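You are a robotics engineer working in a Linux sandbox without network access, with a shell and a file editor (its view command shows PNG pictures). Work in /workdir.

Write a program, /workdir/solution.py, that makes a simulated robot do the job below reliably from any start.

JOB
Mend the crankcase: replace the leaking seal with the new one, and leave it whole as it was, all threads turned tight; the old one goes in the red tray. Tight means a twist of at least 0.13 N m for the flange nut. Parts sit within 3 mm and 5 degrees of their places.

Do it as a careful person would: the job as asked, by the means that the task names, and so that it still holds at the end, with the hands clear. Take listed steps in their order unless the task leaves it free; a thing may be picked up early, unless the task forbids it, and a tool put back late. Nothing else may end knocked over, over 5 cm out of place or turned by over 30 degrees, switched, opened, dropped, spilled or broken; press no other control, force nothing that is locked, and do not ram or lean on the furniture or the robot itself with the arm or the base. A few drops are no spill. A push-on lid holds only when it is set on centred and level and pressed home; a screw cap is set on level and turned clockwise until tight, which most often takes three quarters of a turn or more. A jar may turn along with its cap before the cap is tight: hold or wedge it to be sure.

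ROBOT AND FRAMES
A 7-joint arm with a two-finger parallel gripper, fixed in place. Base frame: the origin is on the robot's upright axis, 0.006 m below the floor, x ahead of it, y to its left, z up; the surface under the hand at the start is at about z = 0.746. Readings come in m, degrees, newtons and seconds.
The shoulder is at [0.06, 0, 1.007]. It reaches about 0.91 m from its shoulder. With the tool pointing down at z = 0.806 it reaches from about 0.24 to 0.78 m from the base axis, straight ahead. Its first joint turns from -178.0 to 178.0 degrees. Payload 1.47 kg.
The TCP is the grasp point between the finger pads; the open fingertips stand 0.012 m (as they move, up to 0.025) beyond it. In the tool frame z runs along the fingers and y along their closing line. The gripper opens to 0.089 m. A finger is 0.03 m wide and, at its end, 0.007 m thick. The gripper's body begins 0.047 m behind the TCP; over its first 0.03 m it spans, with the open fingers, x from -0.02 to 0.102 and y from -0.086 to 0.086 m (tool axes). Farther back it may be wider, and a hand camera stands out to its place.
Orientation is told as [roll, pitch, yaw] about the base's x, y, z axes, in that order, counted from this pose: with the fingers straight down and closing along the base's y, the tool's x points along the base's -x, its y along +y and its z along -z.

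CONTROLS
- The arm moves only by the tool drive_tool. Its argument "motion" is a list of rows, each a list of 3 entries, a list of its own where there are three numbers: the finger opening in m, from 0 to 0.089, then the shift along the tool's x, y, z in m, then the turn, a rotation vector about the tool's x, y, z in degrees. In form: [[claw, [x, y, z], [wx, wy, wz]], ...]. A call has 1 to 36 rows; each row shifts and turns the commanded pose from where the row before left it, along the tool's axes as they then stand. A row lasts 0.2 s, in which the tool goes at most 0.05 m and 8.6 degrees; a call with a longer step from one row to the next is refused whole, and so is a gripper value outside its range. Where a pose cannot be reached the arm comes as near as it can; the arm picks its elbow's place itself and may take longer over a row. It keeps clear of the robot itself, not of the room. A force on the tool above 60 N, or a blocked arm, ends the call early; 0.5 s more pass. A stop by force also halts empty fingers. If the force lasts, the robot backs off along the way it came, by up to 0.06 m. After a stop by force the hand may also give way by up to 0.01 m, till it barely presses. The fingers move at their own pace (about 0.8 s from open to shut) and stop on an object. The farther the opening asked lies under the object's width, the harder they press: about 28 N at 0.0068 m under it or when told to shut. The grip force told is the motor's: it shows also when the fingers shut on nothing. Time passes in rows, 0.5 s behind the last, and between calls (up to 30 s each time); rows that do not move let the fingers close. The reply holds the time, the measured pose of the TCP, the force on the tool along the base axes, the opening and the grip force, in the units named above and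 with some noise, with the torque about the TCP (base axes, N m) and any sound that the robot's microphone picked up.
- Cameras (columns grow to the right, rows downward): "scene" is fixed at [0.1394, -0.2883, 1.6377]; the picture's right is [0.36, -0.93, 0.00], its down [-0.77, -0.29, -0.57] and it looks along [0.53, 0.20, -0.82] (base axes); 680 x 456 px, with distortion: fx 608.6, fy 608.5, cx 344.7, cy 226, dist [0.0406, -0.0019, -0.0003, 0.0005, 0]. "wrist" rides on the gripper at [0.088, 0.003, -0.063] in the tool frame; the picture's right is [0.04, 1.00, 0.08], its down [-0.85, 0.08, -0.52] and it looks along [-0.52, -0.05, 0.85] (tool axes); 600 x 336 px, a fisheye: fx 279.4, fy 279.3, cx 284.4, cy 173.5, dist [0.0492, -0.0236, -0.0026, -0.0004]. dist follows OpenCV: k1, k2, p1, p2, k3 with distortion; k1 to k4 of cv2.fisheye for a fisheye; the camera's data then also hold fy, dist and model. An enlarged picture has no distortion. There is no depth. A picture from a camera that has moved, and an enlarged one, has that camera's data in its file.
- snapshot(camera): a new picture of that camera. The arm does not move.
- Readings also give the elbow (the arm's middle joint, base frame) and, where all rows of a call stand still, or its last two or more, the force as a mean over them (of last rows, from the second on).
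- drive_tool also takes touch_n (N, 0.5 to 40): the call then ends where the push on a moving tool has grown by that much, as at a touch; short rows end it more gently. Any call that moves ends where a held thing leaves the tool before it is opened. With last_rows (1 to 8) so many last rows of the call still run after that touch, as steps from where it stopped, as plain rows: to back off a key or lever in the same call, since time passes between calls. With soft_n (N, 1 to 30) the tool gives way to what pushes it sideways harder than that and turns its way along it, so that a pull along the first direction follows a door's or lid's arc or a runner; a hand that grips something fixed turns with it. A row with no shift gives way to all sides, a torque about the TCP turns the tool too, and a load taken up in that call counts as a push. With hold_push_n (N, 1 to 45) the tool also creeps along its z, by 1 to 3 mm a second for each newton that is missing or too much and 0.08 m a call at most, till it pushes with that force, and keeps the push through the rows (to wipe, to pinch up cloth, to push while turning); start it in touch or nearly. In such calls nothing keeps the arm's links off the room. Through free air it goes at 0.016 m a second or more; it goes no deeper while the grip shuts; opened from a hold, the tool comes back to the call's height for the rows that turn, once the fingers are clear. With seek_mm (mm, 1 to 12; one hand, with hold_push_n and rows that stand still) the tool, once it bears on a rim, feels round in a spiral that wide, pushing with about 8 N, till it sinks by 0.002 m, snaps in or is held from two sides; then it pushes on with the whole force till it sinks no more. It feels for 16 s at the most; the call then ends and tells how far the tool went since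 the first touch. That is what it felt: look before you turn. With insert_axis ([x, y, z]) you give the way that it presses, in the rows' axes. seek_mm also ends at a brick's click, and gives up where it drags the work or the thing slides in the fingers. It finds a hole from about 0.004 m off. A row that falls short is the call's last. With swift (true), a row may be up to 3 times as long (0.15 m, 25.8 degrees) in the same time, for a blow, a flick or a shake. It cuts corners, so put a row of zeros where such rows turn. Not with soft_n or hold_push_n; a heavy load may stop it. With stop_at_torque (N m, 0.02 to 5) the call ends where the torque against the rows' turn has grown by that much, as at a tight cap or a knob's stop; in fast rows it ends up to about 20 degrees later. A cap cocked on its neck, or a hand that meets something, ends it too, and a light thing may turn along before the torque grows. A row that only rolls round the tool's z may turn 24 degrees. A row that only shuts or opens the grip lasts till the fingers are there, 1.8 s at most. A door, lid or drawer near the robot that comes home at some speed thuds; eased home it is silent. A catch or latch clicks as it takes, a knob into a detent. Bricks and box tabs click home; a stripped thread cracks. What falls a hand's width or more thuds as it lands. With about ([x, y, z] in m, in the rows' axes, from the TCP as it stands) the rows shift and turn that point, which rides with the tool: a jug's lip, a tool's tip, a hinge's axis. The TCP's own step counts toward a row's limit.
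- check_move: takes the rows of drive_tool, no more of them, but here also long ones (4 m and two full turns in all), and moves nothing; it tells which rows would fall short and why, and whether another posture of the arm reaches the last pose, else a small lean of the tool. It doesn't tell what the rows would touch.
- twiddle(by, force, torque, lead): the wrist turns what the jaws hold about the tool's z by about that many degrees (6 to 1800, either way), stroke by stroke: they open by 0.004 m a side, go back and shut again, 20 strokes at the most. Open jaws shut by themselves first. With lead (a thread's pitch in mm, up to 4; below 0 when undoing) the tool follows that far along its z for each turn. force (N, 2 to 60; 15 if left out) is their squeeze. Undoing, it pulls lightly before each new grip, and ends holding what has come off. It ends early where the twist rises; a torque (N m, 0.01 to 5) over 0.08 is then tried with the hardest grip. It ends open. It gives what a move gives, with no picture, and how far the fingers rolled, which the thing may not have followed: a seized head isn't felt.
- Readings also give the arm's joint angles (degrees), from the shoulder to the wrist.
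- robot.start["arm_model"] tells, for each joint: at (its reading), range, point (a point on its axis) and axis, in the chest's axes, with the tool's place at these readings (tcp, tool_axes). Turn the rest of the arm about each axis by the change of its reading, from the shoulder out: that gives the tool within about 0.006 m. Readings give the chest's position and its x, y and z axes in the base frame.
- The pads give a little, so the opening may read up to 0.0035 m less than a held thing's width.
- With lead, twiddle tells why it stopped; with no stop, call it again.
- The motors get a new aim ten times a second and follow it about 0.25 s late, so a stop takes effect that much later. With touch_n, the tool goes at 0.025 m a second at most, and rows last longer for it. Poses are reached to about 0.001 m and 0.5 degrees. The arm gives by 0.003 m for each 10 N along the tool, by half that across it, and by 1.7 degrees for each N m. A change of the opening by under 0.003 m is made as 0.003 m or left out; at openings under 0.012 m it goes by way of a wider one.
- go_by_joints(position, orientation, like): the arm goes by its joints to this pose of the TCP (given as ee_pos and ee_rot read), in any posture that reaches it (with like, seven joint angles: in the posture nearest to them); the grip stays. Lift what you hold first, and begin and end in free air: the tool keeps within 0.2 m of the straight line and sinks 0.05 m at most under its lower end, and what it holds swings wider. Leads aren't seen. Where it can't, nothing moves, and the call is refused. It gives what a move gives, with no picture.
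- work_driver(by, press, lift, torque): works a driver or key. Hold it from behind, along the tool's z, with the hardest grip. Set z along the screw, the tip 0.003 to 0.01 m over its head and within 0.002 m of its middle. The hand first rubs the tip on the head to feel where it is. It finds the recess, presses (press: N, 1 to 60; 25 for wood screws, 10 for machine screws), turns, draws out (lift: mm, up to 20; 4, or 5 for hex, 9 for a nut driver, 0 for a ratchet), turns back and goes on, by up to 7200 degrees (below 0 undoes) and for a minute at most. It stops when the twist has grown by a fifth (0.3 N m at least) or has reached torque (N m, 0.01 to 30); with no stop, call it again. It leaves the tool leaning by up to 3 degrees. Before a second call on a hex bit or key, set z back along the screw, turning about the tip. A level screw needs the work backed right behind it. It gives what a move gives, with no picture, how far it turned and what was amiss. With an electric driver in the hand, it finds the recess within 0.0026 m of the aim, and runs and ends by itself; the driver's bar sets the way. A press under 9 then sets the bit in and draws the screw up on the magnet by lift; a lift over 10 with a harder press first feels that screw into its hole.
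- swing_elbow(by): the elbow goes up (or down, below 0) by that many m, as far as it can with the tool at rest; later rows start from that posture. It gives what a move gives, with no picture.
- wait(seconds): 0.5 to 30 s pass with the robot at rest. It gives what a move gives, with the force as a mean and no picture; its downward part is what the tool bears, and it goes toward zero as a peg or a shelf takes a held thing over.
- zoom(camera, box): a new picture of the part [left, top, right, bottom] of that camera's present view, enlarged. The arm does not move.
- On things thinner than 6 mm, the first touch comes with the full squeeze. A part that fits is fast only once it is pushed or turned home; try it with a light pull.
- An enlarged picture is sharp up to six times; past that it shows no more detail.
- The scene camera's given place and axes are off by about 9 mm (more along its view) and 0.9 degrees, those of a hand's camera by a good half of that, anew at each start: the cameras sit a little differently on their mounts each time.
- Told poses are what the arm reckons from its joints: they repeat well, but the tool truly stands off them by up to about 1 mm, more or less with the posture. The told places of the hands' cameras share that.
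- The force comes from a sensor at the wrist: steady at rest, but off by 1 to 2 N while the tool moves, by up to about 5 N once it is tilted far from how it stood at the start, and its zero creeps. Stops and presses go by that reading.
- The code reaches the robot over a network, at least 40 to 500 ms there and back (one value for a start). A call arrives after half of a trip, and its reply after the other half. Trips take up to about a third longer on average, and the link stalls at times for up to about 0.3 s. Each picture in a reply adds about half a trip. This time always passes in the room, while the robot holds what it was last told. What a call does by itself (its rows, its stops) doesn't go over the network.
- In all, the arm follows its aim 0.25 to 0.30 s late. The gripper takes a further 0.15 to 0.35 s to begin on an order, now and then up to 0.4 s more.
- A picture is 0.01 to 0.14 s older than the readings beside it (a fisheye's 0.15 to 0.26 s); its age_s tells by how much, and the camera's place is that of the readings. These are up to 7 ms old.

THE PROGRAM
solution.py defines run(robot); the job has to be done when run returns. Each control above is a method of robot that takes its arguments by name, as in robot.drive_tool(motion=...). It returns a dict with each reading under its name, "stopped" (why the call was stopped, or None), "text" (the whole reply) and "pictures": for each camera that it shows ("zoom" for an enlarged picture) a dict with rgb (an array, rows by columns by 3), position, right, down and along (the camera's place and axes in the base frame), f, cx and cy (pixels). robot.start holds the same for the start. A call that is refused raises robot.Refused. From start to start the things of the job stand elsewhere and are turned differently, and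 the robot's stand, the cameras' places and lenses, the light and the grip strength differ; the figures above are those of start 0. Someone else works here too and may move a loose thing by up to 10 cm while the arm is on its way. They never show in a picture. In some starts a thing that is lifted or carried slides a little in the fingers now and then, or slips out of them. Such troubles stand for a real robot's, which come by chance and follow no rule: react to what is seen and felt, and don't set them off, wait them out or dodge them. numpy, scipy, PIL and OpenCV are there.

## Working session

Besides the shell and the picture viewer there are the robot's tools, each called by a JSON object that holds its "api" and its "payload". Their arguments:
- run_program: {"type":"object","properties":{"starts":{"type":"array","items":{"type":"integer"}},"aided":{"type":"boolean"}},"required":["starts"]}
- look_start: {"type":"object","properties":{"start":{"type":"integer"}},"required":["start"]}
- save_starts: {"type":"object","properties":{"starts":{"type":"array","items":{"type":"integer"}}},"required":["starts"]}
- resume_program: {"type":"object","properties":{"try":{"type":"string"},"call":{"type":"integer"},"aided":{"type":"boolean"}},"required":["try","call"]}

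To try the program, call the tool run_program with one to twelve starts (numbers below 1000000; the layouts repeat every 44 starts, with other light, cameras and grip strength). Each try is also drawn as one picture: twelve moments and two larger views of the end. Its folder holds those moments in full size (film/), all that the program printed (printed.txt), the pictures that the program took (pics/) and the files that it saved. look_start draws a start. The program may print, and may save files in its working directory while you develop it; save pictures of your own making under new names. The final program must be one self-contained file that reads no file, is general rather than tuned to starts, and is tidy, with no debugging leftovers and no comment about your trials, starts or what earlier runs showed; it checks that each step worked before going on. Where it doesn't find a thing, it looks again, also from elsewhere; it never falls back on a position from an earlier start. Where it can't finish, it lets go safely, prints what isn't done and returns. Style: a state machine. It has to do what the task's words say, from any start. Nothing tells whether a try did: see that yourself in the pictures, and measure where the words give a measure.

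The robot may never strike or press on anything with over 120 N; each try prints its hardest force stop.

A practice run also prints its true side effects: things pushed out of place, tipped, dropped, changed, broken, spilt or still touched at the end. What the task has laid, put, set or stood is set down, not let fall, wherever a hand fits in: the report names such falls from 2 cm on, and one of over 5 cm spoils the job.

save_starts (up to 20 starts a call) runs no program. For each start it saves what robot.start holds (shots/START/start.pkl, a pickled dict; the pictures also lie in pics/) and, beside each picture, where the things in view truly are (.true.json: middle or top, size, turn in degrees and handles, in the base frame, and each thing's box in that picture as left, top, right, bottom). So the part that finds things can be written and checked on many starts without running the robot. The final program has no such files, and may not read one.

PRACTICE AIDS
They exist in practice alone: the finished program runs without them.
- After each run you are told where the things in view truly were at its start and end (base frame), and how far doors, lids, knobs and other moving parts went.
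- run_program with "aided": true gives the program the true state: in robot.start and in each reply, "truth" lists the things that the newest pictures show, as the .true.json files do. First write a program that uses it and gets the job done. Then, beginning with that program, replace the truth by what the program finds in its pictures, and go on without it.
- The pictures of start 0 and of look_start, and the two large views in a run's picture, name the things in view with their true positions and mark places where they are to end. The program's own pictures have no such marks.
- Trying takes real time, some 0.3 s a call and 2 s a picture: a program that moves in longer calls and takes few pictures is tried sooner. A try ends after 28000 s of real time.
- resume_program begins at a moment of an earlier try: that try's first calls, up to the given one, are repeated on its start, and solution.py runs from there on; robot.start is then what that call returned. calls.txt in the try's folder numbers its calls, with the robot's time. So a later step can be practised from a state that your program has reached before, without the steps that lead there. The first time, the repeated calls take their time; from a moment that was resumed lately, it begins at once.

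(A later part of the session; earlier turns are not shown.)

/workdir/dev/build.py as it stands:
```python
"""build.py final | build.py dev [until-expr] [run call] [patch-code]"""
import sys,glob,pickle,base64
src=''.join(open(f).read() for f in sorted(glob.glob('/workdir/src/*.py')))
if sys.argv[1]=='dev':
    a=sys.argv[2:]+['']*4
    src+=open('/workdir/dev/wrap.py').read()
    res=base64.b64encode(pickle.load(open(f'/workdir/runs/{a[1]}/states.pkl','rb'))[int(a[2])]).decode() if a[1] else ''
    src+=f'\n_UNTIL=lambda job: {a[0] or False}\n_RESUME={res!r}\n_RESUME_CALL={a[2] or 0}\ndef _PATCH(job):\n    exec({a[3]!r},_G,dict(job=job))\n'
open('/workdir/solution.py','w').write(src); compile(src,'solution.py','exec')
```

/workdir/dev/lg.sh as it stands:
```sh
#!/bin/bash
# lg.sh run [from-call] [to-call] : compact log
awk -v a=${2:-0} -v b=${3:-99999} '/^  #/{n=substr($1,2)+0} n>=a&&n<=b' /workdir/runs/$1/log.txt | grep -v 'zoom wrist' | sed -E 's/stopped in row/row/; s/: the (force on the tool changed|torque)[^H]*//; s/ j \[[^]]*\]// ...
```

{"api": "run_program", "payload": {"starts": [58,61,66,80,75,87,71,74,70,72,73,77], "aided": true}}

```text
start 58: the program ran to its end; ended at 1802 s after 563 calls; force stops 0; side effects: none; picture: runs/026_start58/film.png
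truly, at the start (base frame, m): splash shield middle [0.664, -0.118, 0.825], turned -87.0 degrees; three-legged pump middle [0.685, -0.117, 0.869], turned -87.0 degrees; steel spacer middle [0.748, -0.114, 0.833], turned -87.0 degrees; steel spacer middle [0.617, -0.047, 0.833], turned -87.0 degrees; steel spacer middle [0.625, -0.194, 0.833], turned -87.0 degrees; new seal middle [0.765, -0.316, 0.756], turned 22.0 degrees; flange nut middle [0.748, -0.114, 0.842], turned -87.0 degrees; flange nut middle [0.617, -0.047, 0.842], turned -87.0 degrees; flange nut middle [0.625, -0.194, 0.842], turned -87.0 degrees; red tray top [0.733, 0.115, 0.753], turned -84.0 degrees; peg board middle [0.537, 0.154, 0.756], turned -133.0 degrees
truly, at the end (base frame, m): splash shield middle [0.664, -0.117, 0.825], turned -57.0 degrees; three-legged pump middle [0.685, -0.117, 0.869], turned -87.0 degrees; steel spacer middle [0.749, -0.113, 0.833], turned -87.0 degrees; steel spacer middle [0.617, -0.047, 0.833], turned 31.0 degrees; steel spacer middle [0.626, -0.194, 0.833], turned 154.0 degrees; flange nut middle [0.748, -0.114, 0.842], turned -4.0 degrees; flange nut middle [0.617, -0.047, 0.842], turned 116.0 degrees; flange nut middle [0.625, -0.194, 0.842], turned -64.0 degrees; leaking seal middle [0.735, 0.116, 0.76], turned -105.0 degrees; red tray top [0.733, 0.115, 0.753], turned -84.0 degrees; peg board middle [0.537, 0.154, 0.756], turned -133.0 degrees
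Done: the new seal is in, the crankcase is whole and tight, the old seal is in the tray.

start 61: the program ran to its end; ended at 1638 s after 544 calls; force stops 0; side effects: none; picture: runs/026_start61/film.png
truly, at the start (base frame, m): splash shield middle [0.647, -0.18, 0.824], turned -94.0 degrees; three-legged pump middle [0.67, -0.181, 0.871], turned -94.0 degrees; steel spacer middle [0.737, -0.186, 0.832], turned -94.0 degrees; steel spacer middle [0.607, -0.099, 0.832], turned -94.0 degrees; steel spacer middle [0.597, -0.255, 0.832], turned -94.0 degrees; new seal middle [0.464, -0.228, 0.75], turned 142.0 degrees; flange nut middle [0.737, -0.186, 0.842], turned -94.0 degrees; flange nut middle [0.607, -0.099, 0.842], turned -94.0 degrees; flange nut middle [0.597, -0.255, 0.842], turned -94.0 degrees; red tray top [0.748, 0.088, 0.747], turned -110.0 degrees
truly, at the end (base frame, m): splash shield middle [0.648, -0.18, 0.824], turned -64.0 degrees; three-legged pump middle [0.67, -0.181, 0.871], turned -94.0 degrees; steel spacer middle [0.738, -0.186, 0.832], turned -79.0 degrees; steel spacer middle [0.608, -0.099, 0.832], turned 11.0 degrees; steel spacer middle [0.598, -0.255, 0.832], turned 146.0 degrees; flange nut middle [0.737, -0.186, 0.842], turned -34.0 degrees; flange nut middle [0.607, -0.099, 0.842], turned 88.0 degrees; flange nut middle [0.597, -0.255, 0.842], turned -151.0 degrees; leaking seal middle [0.751, 0.088, 0.754], turned -135.0 degrees; red tray top [0.748, 0.088, 0.747], turned -110.0 degrees; peg board middle [0.593, 0.083, 0.75], turned -99.0 degrees
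trouble 237 GRIP the part slipped out of the fingers
Done: the new seal is in, the crankcase is whole and tight, the old seal is in the tray.

start 66: the program ran to its end; ended at 1682 s after 575 calls; force stops 0; side effects: none; picture: runs/026_start66/film.png
truly, at the start (base frame, m): splash shield middle [0.548, -0.289, 0.832], turned -104.0 degrees; three-legged pump middle [0.57, -0.294, 0.879], turned -104.0 degrees; steel spacer middle [0.637, -0.31, 0.84], turned -104.0 degrees; steel spacer middle [0.522, -0.201, 0.84], turned -104.0 degrees; steel spacer middle [0.485, -0.355, 0.84], turned -104.0 degrees; new seal middle [0.599, -0.521, 0.757], turned 136.0 degrees; flange nut middle [0.637, -0.31, 0.85], turned -104.0 degrees; flange nut middle [0.522, -0.201, 0.85], turned -104.0 degrees; flange nut middle [0.485, -0.355, 0.85], turned -104.0 degrees; red tray top [0.669, -0.064, 0.754], turned -99.0 degrees; peg board middle [0.532, -0.008, 0.757], turned -107.0 degrees
truly, at the end (base frame, m): splash shield middle [0.549, -0.289, 0.832], turned -73.0 degrees; three-legged pump middle [0.571, -0.294, 0.879], turned -104.0 degrees; steel spacer middle [0.636, -0.31, 0.84], turned -86.0 degrees; steel spacer middle [0.522, -0.2, 0.84], turned 46.0 degrees; steel spacer middle [0.485, -0.354, 0.84], turned 154.0 degrees; flange nut middle [0.637, -0.31, 0.85], turned 35.0 degrees; flange nut middle [0.522, -0.201, 0.85], turned 35.0 degrees; flange nut middle [0.485, -0.355, 0.85], turned -84.0 degrees; leaking seal middle [0.669, -0.063, 0.761], turned -116.0 degrees; red tray top [0.669, -0.064, 0.754], turned -99.0 degrees; peg board middle [0.532, -0.008, 0.757], turned -107.0 degrees; red tray middle [0.669, -0.064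, 0.761], turned -99.0 degrees
Done: the new seal is in, the crankcase is whole and tight, the old seal is in the tray.

start 80: the program ran to its end; ended at 1565 s after 538 calls; force stops 0; side effects: none; picture: runs/026_start80/film.png
truly, at the start (base frame, m): splash shield middle [0.681, -0.12, 0.807], turned -89.0 degrees; three-legged pump middle [0.703, -0.12, 0.851], turned -89.0 degrees; steel spacer middle [0.766, -0.119, 0.815], turned -89.0 degrees; steel spacer middle [0.638, -0.047, 0.815], turned -89.0 degrees; steel spacer middle [0.639, -0.195, 0.815], turned -89.0 degrees; new seal middle [0.643, -0.335, 0.737], turned 141.0 degrees; flange nut middle [0.766, -0.119, 0.823], turned -89.0 degrees; flange nut middle [0.638, -0.047, 0.823], turned -89.0 degrees; flange nut middle [0.639, -0.195, 0.823], turned -89.0 degrees; red tray top [0.755, 0.125, 0.734], turned -110.0 degrees
truly, at the end (base frame, m): splash shield middle [0.681, -0.119, 0.807], turned -120.0 degrees; three-legged pump middle [0.703, -0.12, 0.851], turned -90.0 degrees; steel spacer middle [0.767, -0.119, 0.814], turned -73.0 degrees; steel spacer middle [0.639, -0.047, 0.814], turned 30.0 degrees; steel spacer middle [0.639, -0.194, 0.814], turned 135.0 degrees; flange nut middle [0.766, -0.119, 0.823], turned -70.0 degrees; flange nut middle [0.638, -0.047, 0.823], turned 170.0 degrees; flange nut middle [0.639, -0.195, 0.823], turned -134.0 degrees; leaking seal middle [0.758, 0.126, 0.741], turned -135.0 degrees; red tray top [0.756, 0.125, 0.734], turned -110.0 degrees; peg board middle [0.586, 0.128, 0.737], turned -138.0 degrees
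Done: the new seal is in, the crankcase is whole and tight, the old seal is in the tray.

start 75: the program ran to its end; ended at 1716 s after 590 calls; force stops 0; side effects: none; picture: runs/026_start75/film.png
truly, at the start (base frame, m): splash shield middle [0.641, -0.204, 0.828], turned -103.0 degrees; three-legged pump middle [0.663, -0.209, 0.874], turned -103.0 degrees; steel spacer middle [0.728, -0.225, 0.836], turned -103.0 degrees; steel spacer middle [0.616, -0.119, 0.836], turned -103.0 degrees; steel spacer middle [0.58, -0.269, 0.836], turned -103.0 degrees; new seal middle [0.613, -0.376, 0.755], turned -80.0 degrees; flange nut middle [0.728, -0.225, 0.845], turned -103.0 degrees; flange nut middle [0.616, -0.119, 0.845], turned -103.0 degrees; flange nut middle [0.58, -0.269, 0.845], turned -103.0 degrees; red tray top [0.775, 0.017, 0.752], turned -113.0 degrees
truly, at the end (base frame, m): splash shield middle [0.642, -0.205, 0.828], turned -122.0 degrees; three-legged pump middle [0.663, -0.21, 0.874], turned -103.0 degrees; steel spacer middle [0.728, -0.224, 0.836], turned -103.0 degrees; steel spacer middle [0.616, -0.119, 0.836], turned 31.0 degrees; steel spacer middle [0.58, -0.269, 0.836], turned 165.0 degrees; flange nut middle [0.728, -0.225, 0.846], turned -32.0 degrees; flange nut middle [0.616, -0.119, 0.846], turned 147.0 degrees; flange nut middle [0.58, -0.269, 0.846], turned -94.0 degrees; leaking seal middle [0.776, 0.018, 0.759], turned -117.0 degrees; red tray top [0.775, 0.017, 0.752], turned -113.0 degrees; peg board middle [0.622, 0.05, 0.756], turned -119.0 degrees
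trouble 228 LIFT the part slipped out of the fingers
Done: the new seal is in, the crankcase is whole and tight, the old seal is in the tray.

start 87: the program ran to its end; ended at 1560 s after 549 calls; force stops 0; side effects: none; picture: runs/026_start87/film.png
truly, at the start (base frame, m): splash shield middle [0.667, 0.043, 0.816], turned -76.0 degrees; three-legged pump middle [0.689, 0.048, 0.863], turned -76.0 degrees; steel spacer middle [0.756, 0.065, 0.824], turned -76.0 degrees; steel spacer middle [0.603, 0.108, 0.824], turned -76.0 degrees; steel spacer middle [0.642, -0.046, 0.824], turned -76.0 degrees; new seal middle [0.869, -0.01, 0.741], turned -69.0 degrees; flange nut middle [0.756, 0.065, 0.834], turned -76.0 degrees; flange nut middle [0.603, 0.108, 0.834], turned -76.0 degrees; flange nut middle [0.642, -0.046, 0.834], turned -76.0 degrees; red tray top [0.674, 0.307, 0.737], turned -65.0 degrees; peg board middle [0.495, 0.275, 0.741], turned -45.0 degrees
truly, at the end (base frame, m): splash shield middle [0.667, 0.043, 0.816], turned -46.0 degrees; three-legged pump middle [0.69, 0.049, 0.863], turned -76.0 degrees; steel spacer middle [0.757, 0.064, 0.824], turned -61.0 degrees; steel spacer middle [0.604, 0.109, 0.824], turned 26.0 degrees; steel spacer middle [0.643, -0.046, 0.824], turned -151.0 degrees; flange nut middle [0.756, 0.065, 0.834], turned 38.0 degrees; flange nut middle [0.603, 0.108, 0.834], turned 152.0 degrees; flange nut middle [0.642, -0.046, 0.834], turned -28.0 degrees; leaking seal middle [0.675, 0.307, 0.744], turned -75.0 degrees; red tray top [0.674, 0.307, 0.737], turned -65.0 degrees; peg board middle [0.495, 0.275, 0.741], turned -45.0 degrees
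trouble 233 GRIP the part slipped out of the fingers
Done: the new seal is in, the crankcase is whole and tight, the old seal is in the tray.

start 71: the program ran to its end; ended at 1795 s after 557 calls; force stops 0; side effects: none; picture: runs/026_start71/film.png
truly, at the start (base frame, m): splash shield middle [0.37, -0.469, 0.813], turned -141.0 degrees; three-legged pump middle [0.384, -0.486, 0.858], turned -141.0 degrees; steel spacer middle [0.424, -0.536, 0.821], turned -141.0 degrees; steel spacer middle [0.401, -0.389, 0.821], turned -141.0 degrees; steel spacer middle [0.285, -0.483, 0.821], turned -141.0 degrees; new seal middle [0.397, -0.646, 0.743], turned 117.0 degrees; flange nut middle [0.424, -0.536, 0.83], turned -141.0 degrees; flange nut middle [0.401, -0.389, 0.83], turned -141.0 degrees; flange nut middle [0.285, -0.483, 0.83], turned -141.0 degrees; red tray top [0.512, -0.616, 0.74], turned 92.0 degrees
truly, at the end (base frame, m): splash shield middle [0.37, -0.47, 0.813], turned -156.0 degrees; three-legged pump middle [0.384, -0.486, 0.858], turned -141.0 degrees; steel spacer middle [0.424, -0.536, 0.821], turned -141.0 degrees; steel spacer middle [0.401, -0.39, 0.821], turned -22.0 degrees; steel spacer middle [0.285, -0.484, 0.821], turned 100.0 degrees; flange nut middle [0.424, -0.536, 0.83], turned 71.0 degrees; flange nut middle [0.401, -0.389, 0.83], turned 134.0 degrees; flange nut middle [0.285, -0.483, 0.83], turned -48.0 degrees; leaking seal middle [0.51, -0.618, 0.747], turned -120.0 degrees; red tray top [0.512, -0.616, 0.74], turned 92.0 degrees; peg board middle [0.558, -0.251, 0.743], turned -84.0 degrees
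Done: the new seal is in, the crankcase is whole and tight, the old seal is in the tray.

start 74: the program ran to its end; ended at 1368 s after 564 calls; force stops 0; side effects: sc pump is still touched; picture: runs/026_start74/film.png
truly, at the start (base frame, m): splash shield middle [0.661, 0.071, 0.819], turned -76.0 degrees; three-legged pump middle [0.682, 0.077, 0.863], turned -76.0 degrees; steel spacer middle [0.744, 0.092, 0.827], turned -76.0 degrees; steel spacer middle [0.602, 0.133, 0.827], turned -76.0 degrees; steel spacer middle [0.637, -0.011, 0.827], turned -76.0 degrees; new seal middle [0.822, 0.191, 0.749], turned 30.0 degrees; flange nut middle [0.744, 0.092, 0.836], turned -76.0 degrees; flange nut middle [0.602, 0.133, 0.836], turned -76.0 degrees; flange nut middle [0.637, -0.011, 0.836], turned -76.0 degrees; red tray top [0.659, 0.351, 0.747], turned -86.0 degrees; peg board middle [0.506, 0.307, 0.75], turned -119.0 degrees
truly, at the end (base frame, m): splash shield middle [0.661, 0.071, 0.819], turned -126.0 degrees; three-legged pump middle [0.68, 0.075, 0.931], turned -76.0 degrees; steel spacer middle [0.513, -0.001, 0.746], turned -120.0 degrees; steel spacer middle [0.417, 0.029, 0.746], turned -94.0 degrees; steel spacer middle [0.453, -0.023, 0.746], turned -73.0 degrees; flange nut middle [0.476, 0.048, 0.748], turned -112.0 degrees; flange nut middle [0.497, 0.106, 0.748], turned -119.0 degrees; flange nut middle [0.435, 0.094, 0.748], turned -100.0 degrees; leaking seal middle [0.661, 0.353, 0.753], turned -90.0 degrees; red tray top [0.659, 0.352, 0.747], turned -86.0 degrees; peg board middle [0.506, 0.307, 0.75], turned -119.0 degrees; red tray middle [0.659, 0.352, 0.754], turned -86.0 degrees
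trouble 309 FIT the splash shield does not go on
trouble 352 FIT the splash shield does not go on
trouble 428 FIT the pump does not go on

start 70: the program ran to its end; ended at 1539 s after 523 calls; force stops 0; side effects: none; picture: runs/026_start70/film.png
truly, at the start (base frame, m): splash shield middle [0.599, 0.005, 0.82], turned -87.0 degrees; three-legged pump middle [0.621, 0.006, 0.865], turned -87.0 degrees; steel spacer middle [0.687, 0.009, 0.828], turned -87.0 degrees; steel spacer middle [0.552, 0.079, 0.828], turned -87.0 degrees; steel spacer middle [0.559, -0.073, 0.828], turned -87.0 degrees; new seal middle [0.679, -0.152, 0.748], turned 27.0 degrees; flange nut middle [0.687, 0.009, 0.837], turned -87.0 degrees; flange nut middle [0.552, 0.079, 0.837], turned -87.0 degrees; flange nut middle [0.559, -0.073, 0.837], turned -87.0 degrees; red tray top [0.668, 0.295, 0.745], turned -67.0 degrees
truly, at the end (base frame, m): splash shield middle [0.6, 0.004, 0.82], turned -117.0 degrees; three-legged pump middle [0.622, 0.006, 0.865], turned -87.0 degrees; steel spacer middle [0.687, 0.008, 0.828], turned -71.0 degrees; steel spacer middle [0.553, 0.079, 0.828], turned 17.0 degrees; steel spacer middle [0.558, -0.073, 0.828], turned 137.0 degrees; flange nut middle [0.687, 0.009, 0.837], turned 74.0 degrees; flange nut middle [0.552, 0.079, 0.837], turned 16.0 degrees; flange nut middle [0.559, -0.073, 0.837], turned -54.0 degrees; leaking seal middle [0.67, 0.296, 0.752], turned -90.0 degrees; red tray top [0.669, 0.295, 0.745], turned -67.0 degrees; peg board middle [0.479, 0.207, 0.748], turned -76.0 degrees
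Done: the new seal is in, the crankcase is whole and tight, the old seal is in the tray.

start 72: the program ran to its end; ended at 1802 s after 558 calls; force stops 0; side effects: none; picture: runs/026_start72/film.png
truly, at the start (base frame, m): splash shield middle [0.555, -0.16, 0.814], turned -96.0 degrees; three-legged pump middle [0.577, -0.162, 0.861], turned -96.0 degrees; steel spacer middle [0.645, -0.17, 0.823], turned -96.0 degrees; steel spacer middle [0.518, -0.077, 0.823], turned -96.0 degrees; steel spacer middle [0.502, -0.234, 0.823], turned -96.0 degrees; new seal middle [0.711, -0.145, 0.74], turned -82.0 degrees; flange nut middle [0.645, -0.17, 0.832], turned -96.0 degrees; flange nut middle [0.518, -0.077, 0.832], turned -96.0 degrees; flange nut middle [0.502, -0.234, 0.832], turned -96.0 degrees; red tray top [0.657, 0.056, 0.737], turned -94.0 degrees; peg board middle [0.507, 0.069, 0.74], turned -98.0 degrees
truly, at the end (base frame, m): splash shield middle [0.556, -0.16, 0.814], turned -126.0 degrees; three-legged pump middle [0.577, -0.163, 0.861], turned -96.0 degrees; steel spacer middle [0.645, -0.17, 0.823], turned -79.0 degrees; steel spacer middle [0.518, -0.077, 0.823], turned 6.0 degrees; steel spacer middle [0.502, -0.234, 0.823], turned -165.0 degrees; flange nut middle [0.645, -0.17, 0.832], turned 111.0 degrees; flange nut middle [0.518, -0.077, 0.832], turned 169.0 degrees; flange nut middle [0.502, -0.234, 0.832], turned -128.0 degrees; leaking seal middle [0.656, 0.056, 0.744], turned -105.0 degrees; red tray top [0.657, 0.056, 0.737], turned -94.0 degrees; peg board middle [0.507, 0.069, 0.74], turned -98.0 degrees; red tray middle [0.657, 0.056, 0.744], turned -94.0 degrees
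Done: the new seal is in, the crankcase is whole and tight, the old seal is in the tray.

start 73: the program ran to its end; ended at 1700 s after 547 calls; force stops 0; side effects: none; picture: runs/026_start73/film.png
truly, at the start (base frame, m): splash shield middle [0.594, -0.165, 0.824], turned -105.0 degrees; three-legged pump middle [0.615, -0.171, 0.869], turned -105.0 degrees; steel spacer middle [0.678, -0.187, 0.832], turned -105.0 degrees; steel spacer middle [0.571, -0.082, 0.832], turned -105.0 degrees; steel spacer middle [0.533, -0.227, 0.832], turned -105.0 degrees; new seal middle [0.666, -0.34, 0.753], turned 60.0 degrees; flange nut middle [0.678, -0.187, 0.841], turned -105.0 degrees; flange nut middle [0.571, -0.082, 0.841], turned -105.0 degrees; flange nut middle [0.533, -0.227, 0.841], turned -105.0 degrees; red tray top [0.761, -0.013, 0.751], turned -111.0 degrees
truly, at the end (base frame, m): splash shield middle [0.595, -0.165, 0.824], turned -120.0 degrees; three-legged pump middle [0.615, -0.171, 0.869], turned -105.0 degrees; steel spacer middle [0.679, -0.188, 0.832], turned -105.0 degrees; steel spacer middle [0.571, -0.081, 0.832], turned 14.0 degrees; steel spacer middle [0.533, -0.228, 0.832], turned 151.0 degrees; flange nut middle [0.678, -0.187, 0.841], turned 101.0 degrees; flange nut middle [0.571, -0.082, 0.841], turned 158.0 degrees; flange nut middle [0.533, -0.227, 0.841], turned -142.0 degrees; leaking seal middle [0.765, -0.012, 0.757], turned -135.0 degrees; red tray top [0.761, -0.013, 0.751], turned -111.0 degrees; peg board middle [0.554, 0.108, 0.754], turned -87.0 degrees
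trouble 532 SCREW the fingers slipped round the nut before it was tight
Done: the new seal is in, the crankcase is whole and tight, the old seal is in the tray.

start 77: the program ran to its end; ended at 1892 s after 608 calls; force stops 0; side effects: none; picture: runs/026_start77/film.png
truly, at the start (base frame, m): splash shield middle [0.596, -0.149, 0.827], turned -101.0 degrees; three-legged pump middle [0.618, -0.154, 0.874], turned -101.0 degrees; steel spacer middle [0.684, -0.166, 0.836], turned -101.0 degrees; steel spacer middle [0.566, -0.064, 0.836], turned -101.0 degrees; steel spacer middle [0.537, -0.217, 0.836], turned -101.0 degrees; new seal middle [0.803, -0.214, 0.753], turned 126.0 degrees; flange nut middle [0.684, -0.166, 0.845], turned -101.0 degrees; flange nut middle [0.566, -0.064, 0.845], turned -101.0 degrees; flange nut middle [0.537, -0.217, 0.845], turned -101.0 degrees; red tray top [0.733, 0.071, 0.751], turned -108.0 degrees
truly, at the end (base frame, m): splash shield middle [0.596, -0.15, 0.827], turned -101.0 degrees; three-legged pump middle [0.618, -0.154, 0.874], turned -101.0 degrees; steel spacer middle [0.685, -0.167, 0.836], turned -101.0 degrees; steel spacer middle [0.566, -0.063, 0.836], turned 18.0 degrees; steel spacer middle [0.537, -0.218, 0.836], turned 169.0 degrees; flange nut middle [0.684, -0.166, 0.845], turned 133.0 degrees; flange nut middle [0.566, -0.064, 0.845], turned 70.0 degrees; flange nut middle [0.537, -0.217, 0.845], turned -168.0 degrees; leaking seal middle [0.734, 0.071, 0.757], turned -120.0 degrees; red tray top [0.734, 0.071, 0.751], turned -108.0 degrees; peg board middle [0.601, 0.118, 0.754], turned -119.0 degrees
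trouble 255 GRIP the part slipped out of the fingers
Done: the new seal is in, the crankcase is whole and tight, the old seal is in the tray.
```

```bash
cd /workdir && python3 dev/sum.py 026 5; dev/lg.sh 026_start74 190 206 | grep -v '^ #'; dev/lg.sh 026_start74 268 312
```

```text
026_start58 calls 563 states 128 end [WITHDRAW nut FIT] T [0.17, 0.18, 0.19] ps low 
026_start61 calls 544 states 128 end [WITHDRAW nut FIT] T [0.17, 0.18, 0.23] ps low m:spacer=0.67@174 h:spacer=0.62@323
      #191 slid PARK pump PARK [-1.1, 0.13, 1.99] [0.0, -1.4, -0.1]
      #237 [GRIP new seal FIT] the part slipped out of the fingers
026_start66 calls 575 states 129 end [WITHDRAW nut FIT] T [0.18, 0.22, 0.24] ps low h:spacer=0.64@328
      #193 slid PARK pump PARK [0.17, 0.4, 2.5] [-0.5, 0.3, -0.1]
026_start70 calls 523 states 125 end [WITHDRAW nut FIT] T [0.23, 0.18, 0.22] ps low m:spacer=0.66@164 h:spacer=0.58@322
026_start71 calls 557 states 128 end [WITHDRAW nut FIT] T [0.22, 0.21, 0.22] ps low 
      #491 slid FIT nut FIT [-0.0, -0.05, -0.89] [-0.6, 0.2, 0.5]
026_start72 calls 558 states 126 end [WITHDRAW nut FIT] T [0.2, 0.23, 0.19] ps low m:spacer=0.01@316 h:spacer=0.62@361
      #306 slid FIT pump FIT [0.24, 0.56, 4.64] [-0.5, 0.1, 0.3]
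      #316 SEARCH spacer FIT
026_start73 calls 547 states 128 end [WITHDRAW nut FIT] T [0.22, 0.25, 0.1, 0.19] ps low 
      #532 [SCREW nut FIT] the fingers slipped round the nut before it was tight
026_start74 calls 564 states 115 end [RECOVER pump FIT] T [] ps low m:spacer=0.57@173 m:shield=0.57@201
      #309 [FIT splash shield FIT] the splash shield does not go on
      #323 slid FIT splash shield FIT [0.0, -0.04, -0.87] [-0.2, 0.3, -0.0]
      #329 slid FIT splash shield FIT [0.0, -0.04, -0.89] [-0.2, 0.3, 0.0]
      #333 slid FIT splash shield FIT [-0.0, -0.03, -0.92] [-0.2, 0.2, 0.0]
      #352 [FIT splash shield FIT] the splash shield does not go on
026_start75 calls 590 states 130 end [WITHDRAW nut FIT] T [0.2, 0.22, 0.25] ps low m:spacer=0.65@185 m:seal=0.36@232 h:spacer=0.57@335
      #216 slid PARK splash shield PARK [0.0, 0.02, -1.43] [-0.1, -1.0, 0.0]
      #228 [LIFT leaking seal DISCARD] the part slipped out of the fingers
      #232 SEARCH leaking seal DISCARD
026_start77 calls 608 states 133 end [WITHDRAW nut FIT] T [0.18, 0.24, 0.2] ps low m:spacer=0.61@196 m:shield=0.65@224 h:spacer=0.58@349 m:nut=0.04@456
      #255 [GRIP new seal FIT] the part slipped out of the fingers
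      #456 SEARCH nut FIT
026_start80 calls 538 states 125 end [WITHDRAW nut FIT] T [0.17, 0.21, 0.17] ps low m:spacer=0.65@168
      #215 slid DISCARD leaking seal DISCARD [0.02, -0.01, 0.89] [0.2, -0.2, 0.0]
      #320 slid FIT spacer FIT [0.01, -0.02, -0.98] [-0.1, -0.5, -0.0]
026_start87 calls 549 states 132 end [WITHDRAW nut FIT] T [0.19, 0.2, 0.18] ps low h:spacer=0.67@314
      #233 [GRIP new seal FIT] the part slipped out of the fingers
 held pump score [0.85] d ([0.45,-0.28,0.01],[0.2,0.6,0.0]) [531.3,-221.8,759.6] true [552.0,-216.0] foot 0.76 tilt 0 yaw -75.0
STATE LOCATE pump PARK call 193 t 709.1
 match pump score [0.9] guess [530.6,-222.0,741.6] -> ([531.0,-221.2,741.6],14.8,0) true [552.0,-216.0] foot 0.743 tilt 0 yaw -75.0
STATE NEXT_STEP pump PARK call 195 t 710.4
STATE LOCATE splash shield PARK call 195 t 710.4
 match splash shield score [0.88] guess [660.8,71.4,806.8] -> ([661.3,71.5,806.8],13.7,0)
STATE GRIP splash shield PARK call 197 t 717.1
 match splash shield score [0.57] guess [661.3,71.5,806.8] -> ([661.2,71.0,806.8],13.7,0)
STATE LIFT splash shield PARK call 201 t 723.8
STATE PARK splash shield PARK call 202 t 727.7
 held splash shield score [0.89] d ([-0.0,-0.21,0.44],[-0.2,-0.1,-0.0]) [438.1,174.9,757.6] true [438.0,175.0] foot 0.758 tilt 0 yaw -75.0
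 #268 t866 2 [661.5,70.7,855.2] [-0.3,1.0,-173.2] F [-5.0,-0.6,29.9] T 0.01 w 25.7 3.1
 #269 t867 2 [661.3,70.9,854.8] [-0.2,1.2,-173.3] F [-5.4,-0.2,33.8] T 0.01 w 25.7 3.7
 #270 t868 2 [661.1,71.2,854.3] [-0.2,1.1,-173.2] F [-5.6,0.2,36.8] T 0.02 w 25.9 4.5 HEARD snap
 #271 t870 7 [660.7,70.9,906.1] [0.2,-0.1,-173.2] F [0.3,-0.2,0.0] T 0.0 w 31.9 0.0
STATE LOCATE new seal FIT call 271 t 869.8
 #272 t871 4 [661.1,71.4,906.2] [0.2,-0.1,-166.0] F [0.0,-0.2,0.3] T 0.02 w 50.9 0.1
 match new seal score [0.75] guess [661.0,71.3,812.8] -> ([660.5,72.0,812.8],13.7,0)
STATE NEXT_STEP new seal FIT call 273 t 871.2
STATE LOCATE splash shield FIT call 273 t 871.2
 #274 t876 19 [438.1,175.8,807.2] [-0.1,0.0,-150.3] F [0.3,-0.3,0.7] T 0.01 w 68.9 0.1
 match splash shield score [0.93] guess [438.1,175.3,741.6] -> ([438.0,175.7,741.6],14.9,0) true [438.0,175.0] foot 0.743 tilt 0 yaw -75.0
STATE GRIP splash shield FIT call 275 t 876.2
 #276 t878 3 [438.1,175.9,807.4] [-0.1,0.0,-149.8] F [0.3,-0.4,0.6] T 0.01 w 68.9 0.1
 #277 t880 8 {'touch': 7} [437.6,175.9,771.6] [-0.1,0.0,-149.8] F [0.2,-0.3,0.3] T 0.0 w 68.9 0.0
 #278 t882 2 [438.2,175.6,771.5] [-0.1,0.0,-150.3] F [0.0,0.1,0.6] T 0.01 w 51.1 21.6
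 match splash shield score [0.84] guess [438.0,175.7,741.6] -> ([437.0,175.5,741.6],29.9,0) true [438.0,175.0] foot 0.743 tilt 0 yaw -75.0
STATE LIFT splash shield FIT call 279 t 882.2
 #280 t884 3 [437.9,175.7,783.3] [-0.1,0.0,-150.3] F [0.1,-0.1,0.1] T 0.02 w 51.1 21.9
STATE FIT splash shield FIT call 280 t 883.7
 #281 t888 21 [662.4,71.3,908.0] [0.0,0.2,-166.5] F [0.2,-0.3,0.2] T 0.01 w 51.1 22.1
 held splash shield score [0.76] d ([0.0,0.11,-0.09],[-0.2,0.5,0.0]) [661.5,71.0,878.5]
 #283 t890 3 [662.5,71.3,908.1] [0.0,0.2,-166.5] F [0.2,-0.4,0.2] T 0.01 w 51.1 22.0
 #284 t892 3 [662.5,71.3,908.1] [0.0,0.2,-166.5] F [0.1,-0.3,0.2] T 0.01 w 51.1 22.0
 #285 t893 3 [662.6,71.3,907.2] [0.0,0.2,-166.5] F [0.3,-0.3,0.2] T 0.0 w 51.1 21.8
 #286 t896 32 {'touch': 11} [662.8,71.2,880.6] [0.0,0.2,-166.5] F [-0.4,0.0,0.7] T 0.02 w 51.1 21.8 STOP row 15
 #287 t898 4 {'touch': 25} [662.7,71.3,895.9] [0.1,0.3,-166.5] F [0.1,-0.1,0.0] T 0.02 w 51.1 22.2
 held splash shield score [0.75] d ([-0.0,0.11,-0.14],[-0.3,0.6,0.0]) [661.5,71.3,866.1]
 #289 t900 3 [662.6,71.4,895.5] [0.0,0.2,-166.5] F [0.1,-0.4,-0.1] T 0.02 w 51.1 21.3
 #290 t901 3 [662.1,70.4,895.6] [0.0,0.2,-166.5] F [0.3,0.1,0.1] T 0.03 w 51.1 22.0
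 #291 t904 28 {'touch': 11} [662.1,71.0,880.1] [0.0,0.2,-166.5] F [-0.1,-0.2,0.3] T 0.02 w 51.1 22.0 STOP row 10
 #292 t905 4 {'touch': 25} [662.3,70.9,895.5] [0.0,0.2,-166.5] F [0.0,-0.1,0.3] T 0.01 w 51.1 22.0
 held splash shield score [0.75] d ([-0.0,0.1,-0.14],[-0.2,0.6,-0.0]) [661.5,70.8,865.7]
 #294 t908 3 [661.3,70.9,895.1] [0.0,0.2,-166.5] F [0.3,-0.1,0.5] T 0.02 w 51.1 22.3
 #295 t910 27 {'touch': 11} [661.8,71.0,879.7] [0.0,0.2,-166.5] F [0.1,-0.1,1.0] T 0.01 w 51.1 21.8 STOP row 10
 #296 t912 4 {'touch': 25} [661.4,70.4,894.6] [0.0,0.2,-166.5] F [0.2,-0.2,-0.1] T 0.01 w 51.1 21.4
 held splash shield score [0.76] d ([-0.0,0.11,-0.16],[-0.2,0.6,-0.0]) [660.2,70.0,864.9]
 #298 t914 3 [663.6,70.8,894.5] [-0.4,0.5,-166.5] F [0.3,-0.1,0.0] T 0.01 w 51.1 22.6
 #299 t916 27 {'touch': 11} [663.5,71.3,881.2] [-0.4,0.4,-166.5] F [-0.7,0.1,0.6] T 0.02 w 51.1 22.5 STOP row 9
 #300 t918 4 {'touch': 25} [663.7,70.7,896.4] [-0.4,0.5,-166.5] F [0.3,-0.2,0.1] T 0.01 w 51.1 21.7
 held splash shield score [0.75] d ([-0.0,0.1,-0.17],[-0.2,0.5,-0.0]) [662.6,70.8,866.6]
 #302 t920 3 [662.0,72.2,895.9] [-0.4,0.5,-166.5] F [0.3,-0.3,0.6] T 0.02 w 51.1 21.9
 #303 t922 28 {'touch': 11} [662.6,71.7,880.1] [-0.4,0.4,-166.5] F [-0.3,-0.2,1.0] T 0.02 w 51.1 21.4 STOP row 11
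 #304 t924 4 {'touch': 25} [662.2,71.6,894.9] [-0.2,-0.1,-166.5] F [0.1,0.1,0.5] T 0.01 w 51.1 22.0
 held splash shield score [0.77] d ([0.0,0.11,-0.18],[-0.3,0.4,0.0]) [660.9,71.6,865.0]
 #306 t926 3 [662.4,69.3,894.7] [-0.2,-0.1,-166.5] F [0.1,-0.2,0.5] T 0.01 w 51.1 22.1
 #307 t928 27 {'touch': 11} [662.6,70.5,880.4] [-0.2,-0.2,-166.5] F [-1.0,-0.3,0.7] T 0.0 w 51.1 22.3 STOP row 10
 #308 t930 4 {'touch': 25} [663.0,69.2,895.4] [-0.2,-0.1,-166.5] F [0.5,0.1,-0.1] T 0.02 w 51.1 22.2
 #309 t931 3 {'touch': 25} [663.1,69.4,910.1] [-0.2,-0.1,-166.5] F [0.1,-0.4,0.3] T 0.01 w 51.1 21.9
TROUBLE the splash shield does not go on
STATE RECOVER splash shield FIT call 309 t 931.1
STATE PARK splash shield FIT call 309 t 931.1
 #310 t936 20 [438.9,173.9,789.7] [-0.3,-0.1,-165.0] F [0.1,-0.4,0.2] T 0.02 w 51.1 22.4
 held splash shield score [0.85] d ([-0.0,0.13,-0.28],[-0.1,0.2,-0.0]) [437.4,174.2,759.8] true [439.0,173.0] foot 0.761 tilt 0 yaw -90.0
 #312 t940 16 {'touch': 3.5} [439.6,174.6,771.1] [-0.1,0.3,-165.1] F [0.3,-0.5,0.5] T 0.02 w 51.1 21.8 STOP row 12
```

```bash
cd /workdir && grep -E 'BA|mount|survey' runs/026_start74/log.txt | cut -c1-260; dev/lg.sh 026_start74 352 564 | grep -E "STATE|TROUBLE|'touch': 11|held|match" | cut -c1-150 | head -70
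```

```text
    BA [0.41, 3.73, -5.09, 0.09, -0.06, -0.13, -0.99, -3.86, 0.0, 0.02] res [0.04, 0.07, 0.1, 0.11, 0.14] sd [1.16, 0.94, 0.54, 0.28, 0.38, 0.2, 0.11, 0.12, 2.0, 4.0]
    BA [-0.68, 4.47, -5.47, 0.33, 0.29, -0.05, -1.11, -3.76, 0.15, -3.03] res [0.06, 0.09, 0.24, 0.15, 0.24, 0.18, 0.06, 0.18, 0.35, 0.08, 0.1] sd [1.04, 0.72, 0.43, 0.21, 0.34, 0.19, 0.07, 0.07, 0.11, 0.13]
  mount [-0.68, 4.47, -5.47] [0.33, 0.29, -0.05] case [660.8, 71.4, 741.6] 13.69 scale 0.9697
  survey [([153.0, 143.0, 0.0], 0), ([69.0, 273.0, 0.0], -11), ([184.0, 74.0, 0.0], -14)]
TROUBLE the splash shield does not go on
STATE RECOVER splash shield FIT call 352 t 1003.0
STATE PARK splash shield FIT call 352 t 1003.0
 held splash shield score [0.87] d ([0.0,-0.02,-0.01],[0.2,-0.4,-0.0]) [437.4,174.5,759.7] true [439.0,174.0] foot 0.761 tilt 1 yaw -110.0
STATE LOCATE splash shield FIT call 357 t 1014.5
 match splash shield score [0.93] guess [438.2,175.4,741.6] -> ([438.6,174.5,741.6],14.9,0) true [439.0,174.0] foot 0.743 tilt 0 yaw -111.0
STATE GRIP splash shield FIT call 359 t 1017.3
 match splash shield score [0.88] guess [438.6,174.5,741.6] -> ([438.3,174.7,741.6],29.9,0) true [439.0,174.0] foot 0.743 tilt 0 yaw -111.0
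STATE LIFT splash shield FIT call 363 t 1023.3
STATE FIT splash shield FIT call 364 t 1024.8
 held splash shield score [0.76] d ([-0.0,0.01,-0.18],[-0.2,0.5,-0.0]) [661.5,71.4,877.1]
 #370 t1038 32 {'touch': 11} [661.3,71.3,879.2] [-0.3,0.3,-166.5] F [-0.5,-0.3,1.1] T 0.01 w 52.3 27.3 STOP row 15
 held splash shield score [0.75] d ([0.0,0.01,-0.21],[-0.3,0.5,-0.0]) [661.7,71.7,865.9]
 #375 t1045 27 {'touch': 11} [660.9,71.3,878.9] [0.1,0.0,-166.5] F [-2.2,0.0,1.6] T 0.03 w 52.3 26.9 STOP row 10
 held splash shield score [0.77] d ([-0.0,0.01,-0.22],[-0.2,0.5,0.0]) [661.5,70.4,865.3]
 #381 t1057 27 {'touch': 11} [659.8,71.0,836.8] [0.0,0.1,-166.5] F [-0.7,0.5,1.1] T 0.02 w 52.3 27.1 STOP row 27
STATE LOCATE splash shield FIT call 383 t 1060.0
 match splash shield score [0.7] guess [661.2,71.0,806.8] -> ([660.8,71.3,806.8],13.5,0)
STATE NEXT_STEP splash shield FIT call 385 t 1061.3
STATE LOCATE pump FIT call 385 t 1061.3
 match pump score [0.83] guess [531.0,-221.2,741.6] -> ([532.3,-220.5,741.6],15.0,0) true [552.0,-216.0] foot 0.743 tilt 0 yaw -75.0
STATE GRIP pump FIT call 387 t 1066.8
 match pump score [0.79] guess [532.3,-220.5,741.6] -> ([532.5,-220.3,741.6],15.0,0) true [552.0,-216.0] foot 0.743 tilt 0 yaw -75.0
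STATE LIFT pump FIT call 391 t 1073.0
STATE FIT pump FIT call 392 t 1074.5
 held pump score [0.82] d ([0.3,0.58,-2.47],[0.2,0.3,0.2]) [660.8,70.7,879.3] true [681.0,75.0] foot 0.877 tilt 0 yaw -77.0
 #397 t1090 31 {'touch': 11} [649.0,68.6,917.4] [-0.2,-0.3,103.4] F [-0.9,-0.2,-3.1] T 0.02 w 61.2 27.7 STOP row 31
 held pump score [0.81] d ([0.12,0.11,-0.0],[-0.1,0.2,-0.0]) [661.0,71.7,829.3] true [681.0,76.0] foot 0.828 tilt 0 yaw -77.0
 #403 t1098 11 {'touch': 11} [649.1,68.5,917.5] [-0.3,-0.6,103.9] F [-0.4,-0.3,-4.5] T 0.02 w 61.2 28.3 STOP row 10
 held pump score [0.81] d ([0.21,0.09,-0.04],[-0.1,0.2,0.1]) [660.7,71.7,828.4] true [681.0,76.0] foot 0.827 tilt 0 yaw -76.0
 #408 t1105 11 {'touch': 11} [648.5,69.4,917.6] [-0.4,-0.7,103.4] F [1.4,-1.0,-4.6] T 0.05 w 61.2 28.3 STOP row 10
 held pump score [0.8] d ([0.08,-0.03,-0.03],[-0.0,0.1,0.0]) [660.9,72.4,828.1] true [681.0,77.0] foot 0.826 tilt 0 yaw -77.0
 #414 t1114 11 {'touch': 11} [649.1,68.5,917.7] [-0.5,-0.9,103.8] F [0.0,-0.3,-5.0] T 0.02 w 61.2 27.6 STOP row 10
 held pump score [0.8] d ([0.16,0.05,-0.03],[-0.0,0.2,0.1]) [660.8,72.2,829.5] true [681.0,76.0] foot 0.827 tilt 0 yaw -76.0
 #420 t1122 11 {'touch': 11} [649.6,68.7,917.8] [-0.4,-0.9,103.8] F [0.1,-0.7,-4.9] T -0.01 w 61.2 27.7 STOP row 10
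 held pump score [0.8] d ([0.03,-0.01,0.06],[-0.1,0.3,-0.4]) [661.8,71.6,829.2] true [682.0,76.0] foot 0.827 tilt 0 yaw -76.0
 #426 t1130 11 {'touch': 11} [648.6,68.6,918.1] [-0.9,-1.0,103.5] F [3.6,0.6,-7.9] T 0.01 w 61.2 28.2 STOP row 11
TROUBLE the pump does not go on
STATE RECOVER pump FIT call 428 t 1134.5
STATE PARK pump FIT call 428 t 1134.5
 held pump score [0.85] d ([0.26,-0.3,0.06],[0.1,0.4,0.0]) [528.1,-222.4,759.5] true [548.0,-217.0] foot 0.758 tilt 0 yaw -75.0
STATE LOCATE pump FIT call 433 t 1146.6
 match pump score [0.81] guess [529.9,-222.3,741.6] -> ([530.6,-221.9,741.6],15.3,0) true [550.0,-217.0] foot 0.743 tilt 0 yaw -75.0
STATE GRIP pump FIT call 435 t 1147.8
 match pump score [0.79] guess [530.6,-221.9,741.6] -> ([530.3,-221.6,741.6],15.2,0) true [550.0,-217.0] foot 0.743 tilt 0 yaw -75.0
STATE LIFT pump FIT call 439 t 1154.0
STATE FIT pump FIT call 440 t 1155.5
 held pump score [0.85] d ([0.29,0.68,-2.44],[0.1,0.2,0.4]) [658.5,71.6,879.5] true [679.0,76.0] foot 0.878 tilt 0 yaw -76.0
 #444 t1169 31 {'touch': 11} [648.8,68.6,917.7] [-0.2,0.1,103.9] F [1.3,0.2,-4.5] T 0.02 w 61.2 27.9 STOP row 30
 held pump score [0.81] d ([-0.05,-0.01,0.08],[-0.0,-0.1,0.0]) [661.0,72.3,830.1] true [681.0,77.0] foot 0.828 tilt 0 yaw -76.0
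 #448 t1175 11 {'touch': 11} [648.8,68.7,917.9] [-0.3,0.1,103.9] F [1.3,-0.6,-5.1] T 0.01 w 61.2 27.7 STOP row 10
 held pump score [0.79] d ([0.04,0.11,0.03],[-0.2,0.1,-0.1]) [660.8,72.1,829.7] true [681.0,77.0] foot 0.828 tilt 0 yaw -76.0
 #452 t1181 11 {'touch': 11} [648.9,69.3,917.6] [-0.4,0.2,103.9] F [0.3,-0.6,-2.8] T -0.02 w 61.2 26.9 STOP row 10
 held pump score [0.79] d ([-0.08,-0.05,0.01],[0.0,-0.2,0.2]) [660.9,72.5,829.2] true [681.0,77.0] foot 0.827 tilt 0 yaw -76.0
 #458 t1190 11 {'touch': 11} [648.9,68.5,917.7] [-0.5,0.0,104.0] F [0.2,1.8,-4.1] T 0.02 w 61.2 27.7 STOP row 11
 held pump score [0.79] d ([0.03,-0.02,0.04],[0.1,0.1,-0.2]) [660.8,71.6,828.5] true [681.0,76.0] foot 0.827 tilt 0 yaw -76.0
 #462 t1196 11 {'touch': 11} [649.3,68.8,917.9] [-0.3,0.1,103.8] F [0.2,0.7,-5.8] T 0.0 w 61.2 28.4 STOP row 10
 held pump score [0.81] d ([-0.01,0.07,-0.02],[-0.0,-0.0,0.0]) [661.2,71.8,829.5] true [682.0,76.0] foot 0.827 tilt 0 yaw -76.0
 #468 t1204 11 {'touch': 11} [648.8,68.4,918.3] [-0.8,0.2,103.9] F [0.4,0.6,-6.9] T 0.02 w 61.2 27.8 STOP row 11
TROUBLE the pump does not go on
STATE RECOVER pump FIT call 470 t 1208.3
STATE PARK pump FIT call 470 t 1208.3
 held pump score [0.86] d ([-0.33,0.02,7.13],[-0.4,-0.2,-0.4]) [532.6,-221.1,751.2] true [552.0,-216.0] foot 0.749 tilt 0 yaw -75.0
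 held pump score [0.86] d ([-0.01,0.05,-0.05],[-0.0,-0.0,0.0]) [532.2,-220.9,758.5] true [552.0,-216.0] foot 0.756 tilt 0 yaw -75.0
STATE LOCATE pump FIT call 477 t 1222.3
 match pump score [0.84] guess [531.8,-221.8,741.6] -> ([532.4,-221.6,741.6],15.0,0) true [552.0,-217.0] foot 0.743 tilt 0 yaw -75.0
STATE GRIP pump FIT call 479 t 1223.5
 match pump score [0.8] guess [532.4,-221.6,741.6] -> ([532.4,-221.0,741.6],15.1,0) true [552.0,-217.0] foot 0.743 tilt 0 yaw -75.0
STATE LIFT pump FIT call 483 t 1229.8
STATE FIT pump FIT call 484 t 1231.3
```

```bash
cd /workdir && python3 dev/build.py dev "True" 026_start74 280 "
arm,part=job.arm,job.part
seat=part.seat
job.travel(seat.at(part.post_top + 5 * MM) @ part.hold.inverse())
for off in ([0,0,0],[2,0,0],[1,2.5,0],[-3,-1.5,0]):
    tool = seat.shifted(np.array(off)*MM) @ part.hold.inverse()
    arm.align(tool.at(0.895))
    _log('lower',off,job.lower(tool))
    rep=job.robot.drive_tool(motion=[[arm.claw,STILL,STILL]]*3,hold_push_n=8,seek_mm=5)
    _log(rep['text'][:600]); arm.read(rep); arm.aim=arm.pose
    arm.move(arm.aim)
    arm.feel(arm.aim.at(0.895),25,5*MM)
    job.look_in_hand()
"; dev/lg.sh 026_start73 520 540; dev/lg.sh 026_start75 226 232;  dev/lg.sh 026_start61 235 240; dev/lg.sh 026_start87 231 234
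```

```text
 #520 t1656 12 {'stop_': 0.06} [677.9,-186.5,864.1] [0.1,0.2,135.4] F [-0.1,0.3,-0.4] T -0.02 w 12.4 18.0
 #521 t1658 2 [677.7,-187.4,864.0] [0.1,0.2,135.4] F [-0.2,-0.1,-0.4] T -0.02 w 21.6 0.1
 #522 t1659 3 [677.7,-187.5,864.0] [0.1,0.2,135.4] F [-0.3,-0.2,-0.7] T -0.02 w 21.6 0.1
 #523 t1660 3 [677.7,-187.4,863.6] [0.2,0.2,-164.7] F [-0.4,0.3,-0.2] T -0.01 w 21.6 0.0
 #524 t1662 2 [677.6,-187.2,863.9] [0.2,0.2,-164.8] F [-0.9,1.4,0.1] T 0.01 w 12.4 22.4
 #525 t1664 12 {'stop_': 0.06} [677.8,-186.6,863.7] [-0.1,-0.1,135.3] F [-0.8,2.5,-0.4] T -0.01 w 12.4 22.6
 #526 t1666 2 [677.7,-186.9,864.2] [-0.1,-0.1,135.3] F [-0.3,0.0,-0.6] T -0.02 w 21.6 0.0
 #527 t1667 3 [677.7,-186.9,864.1] [-0.1,-0.1,135.3] F [-0.2,0.3,-0.5] T -0.01 w 21.6 0.0
 #528 t1668 3 [678.7,-187.0,864.1] [0.0,0.0,-164.7] F [-0.1,0.4,0.4] T -0.01 w 21.6 0.0
 #529 t1670 2 [677.7,-187.2,863.7] [0.0,-0.1,-164.8] F [-0.7,0.6,-0.2] T 0.0 w 12.4 17.6
 #530 t1673 12 {'stop_': 0.06} [677.8,-186.7,863.5] [0.0,0.0,140.6] F [-0.8,1.0,-0.4] T -0.05 w 12.4 18.1 STOP row 12
 #531 t1674 1 [677.8,-186.7,863.5] [-0.1,0.0,138.1] F [-1.2,0.1,0.0] T 0.1 w 12.4 17.6
 #532 t1675 1 [677.9,-186.7,863.5] [-0.1,0.0,135.3] F [0.0,-0.6,-0.2] T 0.06 w 12.4 17.7
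TROUBLE the fingers slipped round the nut before it was tight
STATE RECOVER nut FIT call 532 t 1674.8
 #533 t1676 2 [677.9,-186.7,863.5] [-0.1,0.0,134.8] F [-0.6,-0.4,-0.4] T -0.01 w 21.6 0.1
 #534 t1677 3 [677.7,-186.4,882.9] [-0.1,0.0,134.8] F [-0.4,-0.1,-0.3] T 0.0 w 21.6 0.3
STATE LOCATE nut FIT call 534 t 1677.4
 #535 t1680 12 [678.3,-187.2,882.5] [-0.1,-0.2,165.4] F [-0.1,-0.5,-0.4] T -0.01 w 21.6 0.0
 match nut score [0.88] guess [678.0,-187.1,836.5] -> ([678.5,-186.9,836.5],-45.0,0) true [678.0,-187.0] foot 0.836 tilt 0 yaw 105.0
STATE SCREW nut FIT call 536 t 1680.5
 #537 t1684 12 [678.5,-186.5,883.4] [0.0,-0.1,-164.9] F [-0.5,-0.1,-0.5] T 0.0 w 21.6 0.0
 #538 t1685 4 {'touch': 7} [678.8,-186.4,863.3] [-0.1,-0.2,-164.9] F [-0.1,-0.1,-0.1] T -0.01 w 21.6 0.1
 #539 t1687 2 [679.1,-186.8,864.4] [0.0,-0.1,-164.9] F [0.4,-0.9,0.2] T -0.01 w 12.4 22.4
 #540 t1688 12 {'stop_': 0.06} [679.1,-186.8,864.4] [0.0,-0.2,-165.5] F [0.0,-0.5,-0.2] T -0.06 w 12.4 22.9 STOP row 2
 #226 t808 2 [641.6,-204.3,852.0] [0.0,0.0,166.7] F [0.1,-0.3,0.2] T 0.0 w 39.7 27.4
 match leaking seal score [0.72] guess [641.2,-204.1,821.9] -> ([639.9,-204.0,821.9],-13.4,0) true [641.0,-204.0] foot 0.823 tilt 0 yaw -103.0
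STATE LIFT leaking seal DISCARD call 227 t 808.1
 #228 t812 14 {'touch': 40} [641.3,-203.8,920.8] [0.0,0.1,166.7] F [0.1,0.3,0.2] T 0.0 w 31.6 0.0 STOP row 14: the held thing left the tool; the commanded pose is now the measured one HEARD 
TROUBLE the part slipped out of the fingers
STATE RECOVER leaking seal DISCARD call 228 t 812.4
 #229 t814 2 [641.1,-203.9,920.7] [0.0,0.1,166.6] F [0.1,0.2,-0.1] T 0.0 w 51.5 0.0
 #230 t815 3 [641.1,-203.9,920.7] [0.0,0.1,166.6] F [0.0,0.4,-0.1] T 0.01 w 51.5 0.1
STATE LOCATE leaking seal DISCARD call 230 t 814.8
 #231 t816 5 [640.5,-203.8,917.3] [0.0,0.1,166.6] F [0.0,0.3,-0.2] T 0.01 w 51.5 0.0
 match leaking seal score [0.36] guess [640.1,-203.8,810.3] -> None true [641.0,-204.0] foot 0.87 tilt 6 yaw -101.0
STATE SEARCH leaking seal DISCARD call 232 t 816.4
 #235 t814 3 [465.9,-228.0,804.7] [0.1,-0.1,-164.8] F [-0.2,-0.2,0.1] T -0.01 w 52.6 0.2
 #236 t817 7 {'touch': 7} [465.8,-228.5,772.0] [0.1,-0.1,-164.8] F [0.1,-0.2,-0.1] T -0.01 w 52.6 0.1
 #237 t819 2 [466.1,-228.3,772.9] [0.1,-0.1,-165.3] F [0.0,-0.5,0.0] T 0.0 w 38.9 4.3 STOP row 2: the held thing left the tool; the commanded pose is now the measured one
TROUBLE the part slipped out of the fingers
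STATE RECOVER new seal FIT call 237 t 818.9
 #238 t820 2 [466.1,-228.3,772.9] [0.1,-0.1,-165.3] F [-0.1,-0.2,0.0] T -0.01 w 52.6 0.1
 #239 t822 4 [466.2,-228.0,804.1] [0.1,-0.1,-165.3] F [0.1,-0.2,-0.1] T -0.02 w 52.6 0.1
STATE LOCATE new seal FIT call 239 t 822.0
 #240 t824 3 [465.1,-228.6,804.0] [0.1,-0.1,-165.3] F [-0.1,-0.2,-0.3] T -0.01 w 52.6 0.1
 #231 t764 16 [865.1,-8.3,799.3] [0.0,36.0,165.0] F [-0.4,-0.2,0.2] T 0.03 w 52.8 0.1
 #232 t766 7 {'touch': 7} [865.1,-8.5,764.8] [0.0,36.0,164.9] F [-0.2,-0.2,0.4] T 0.03 w 52.8 0.0
 #233 t769 2 [865.0,-8.5,765.0] [0.0,36.0,164.9] F [-0.3,-0.1,0.3] T 0.02 w 40.1 5.2 STOP row 2: the held thing left the tool; the commanded pose is now the measured one
TROUBLE the part slipped out of the fingers
STATE RECOVER new seal FIT call 233 t 769.2
 #234 t770 2 [864.9,-8.5,765.0] [0.0,36.0,164.9] F [-0.3,-0.1,0.3] T 0.02 w 53.3 0.1
```

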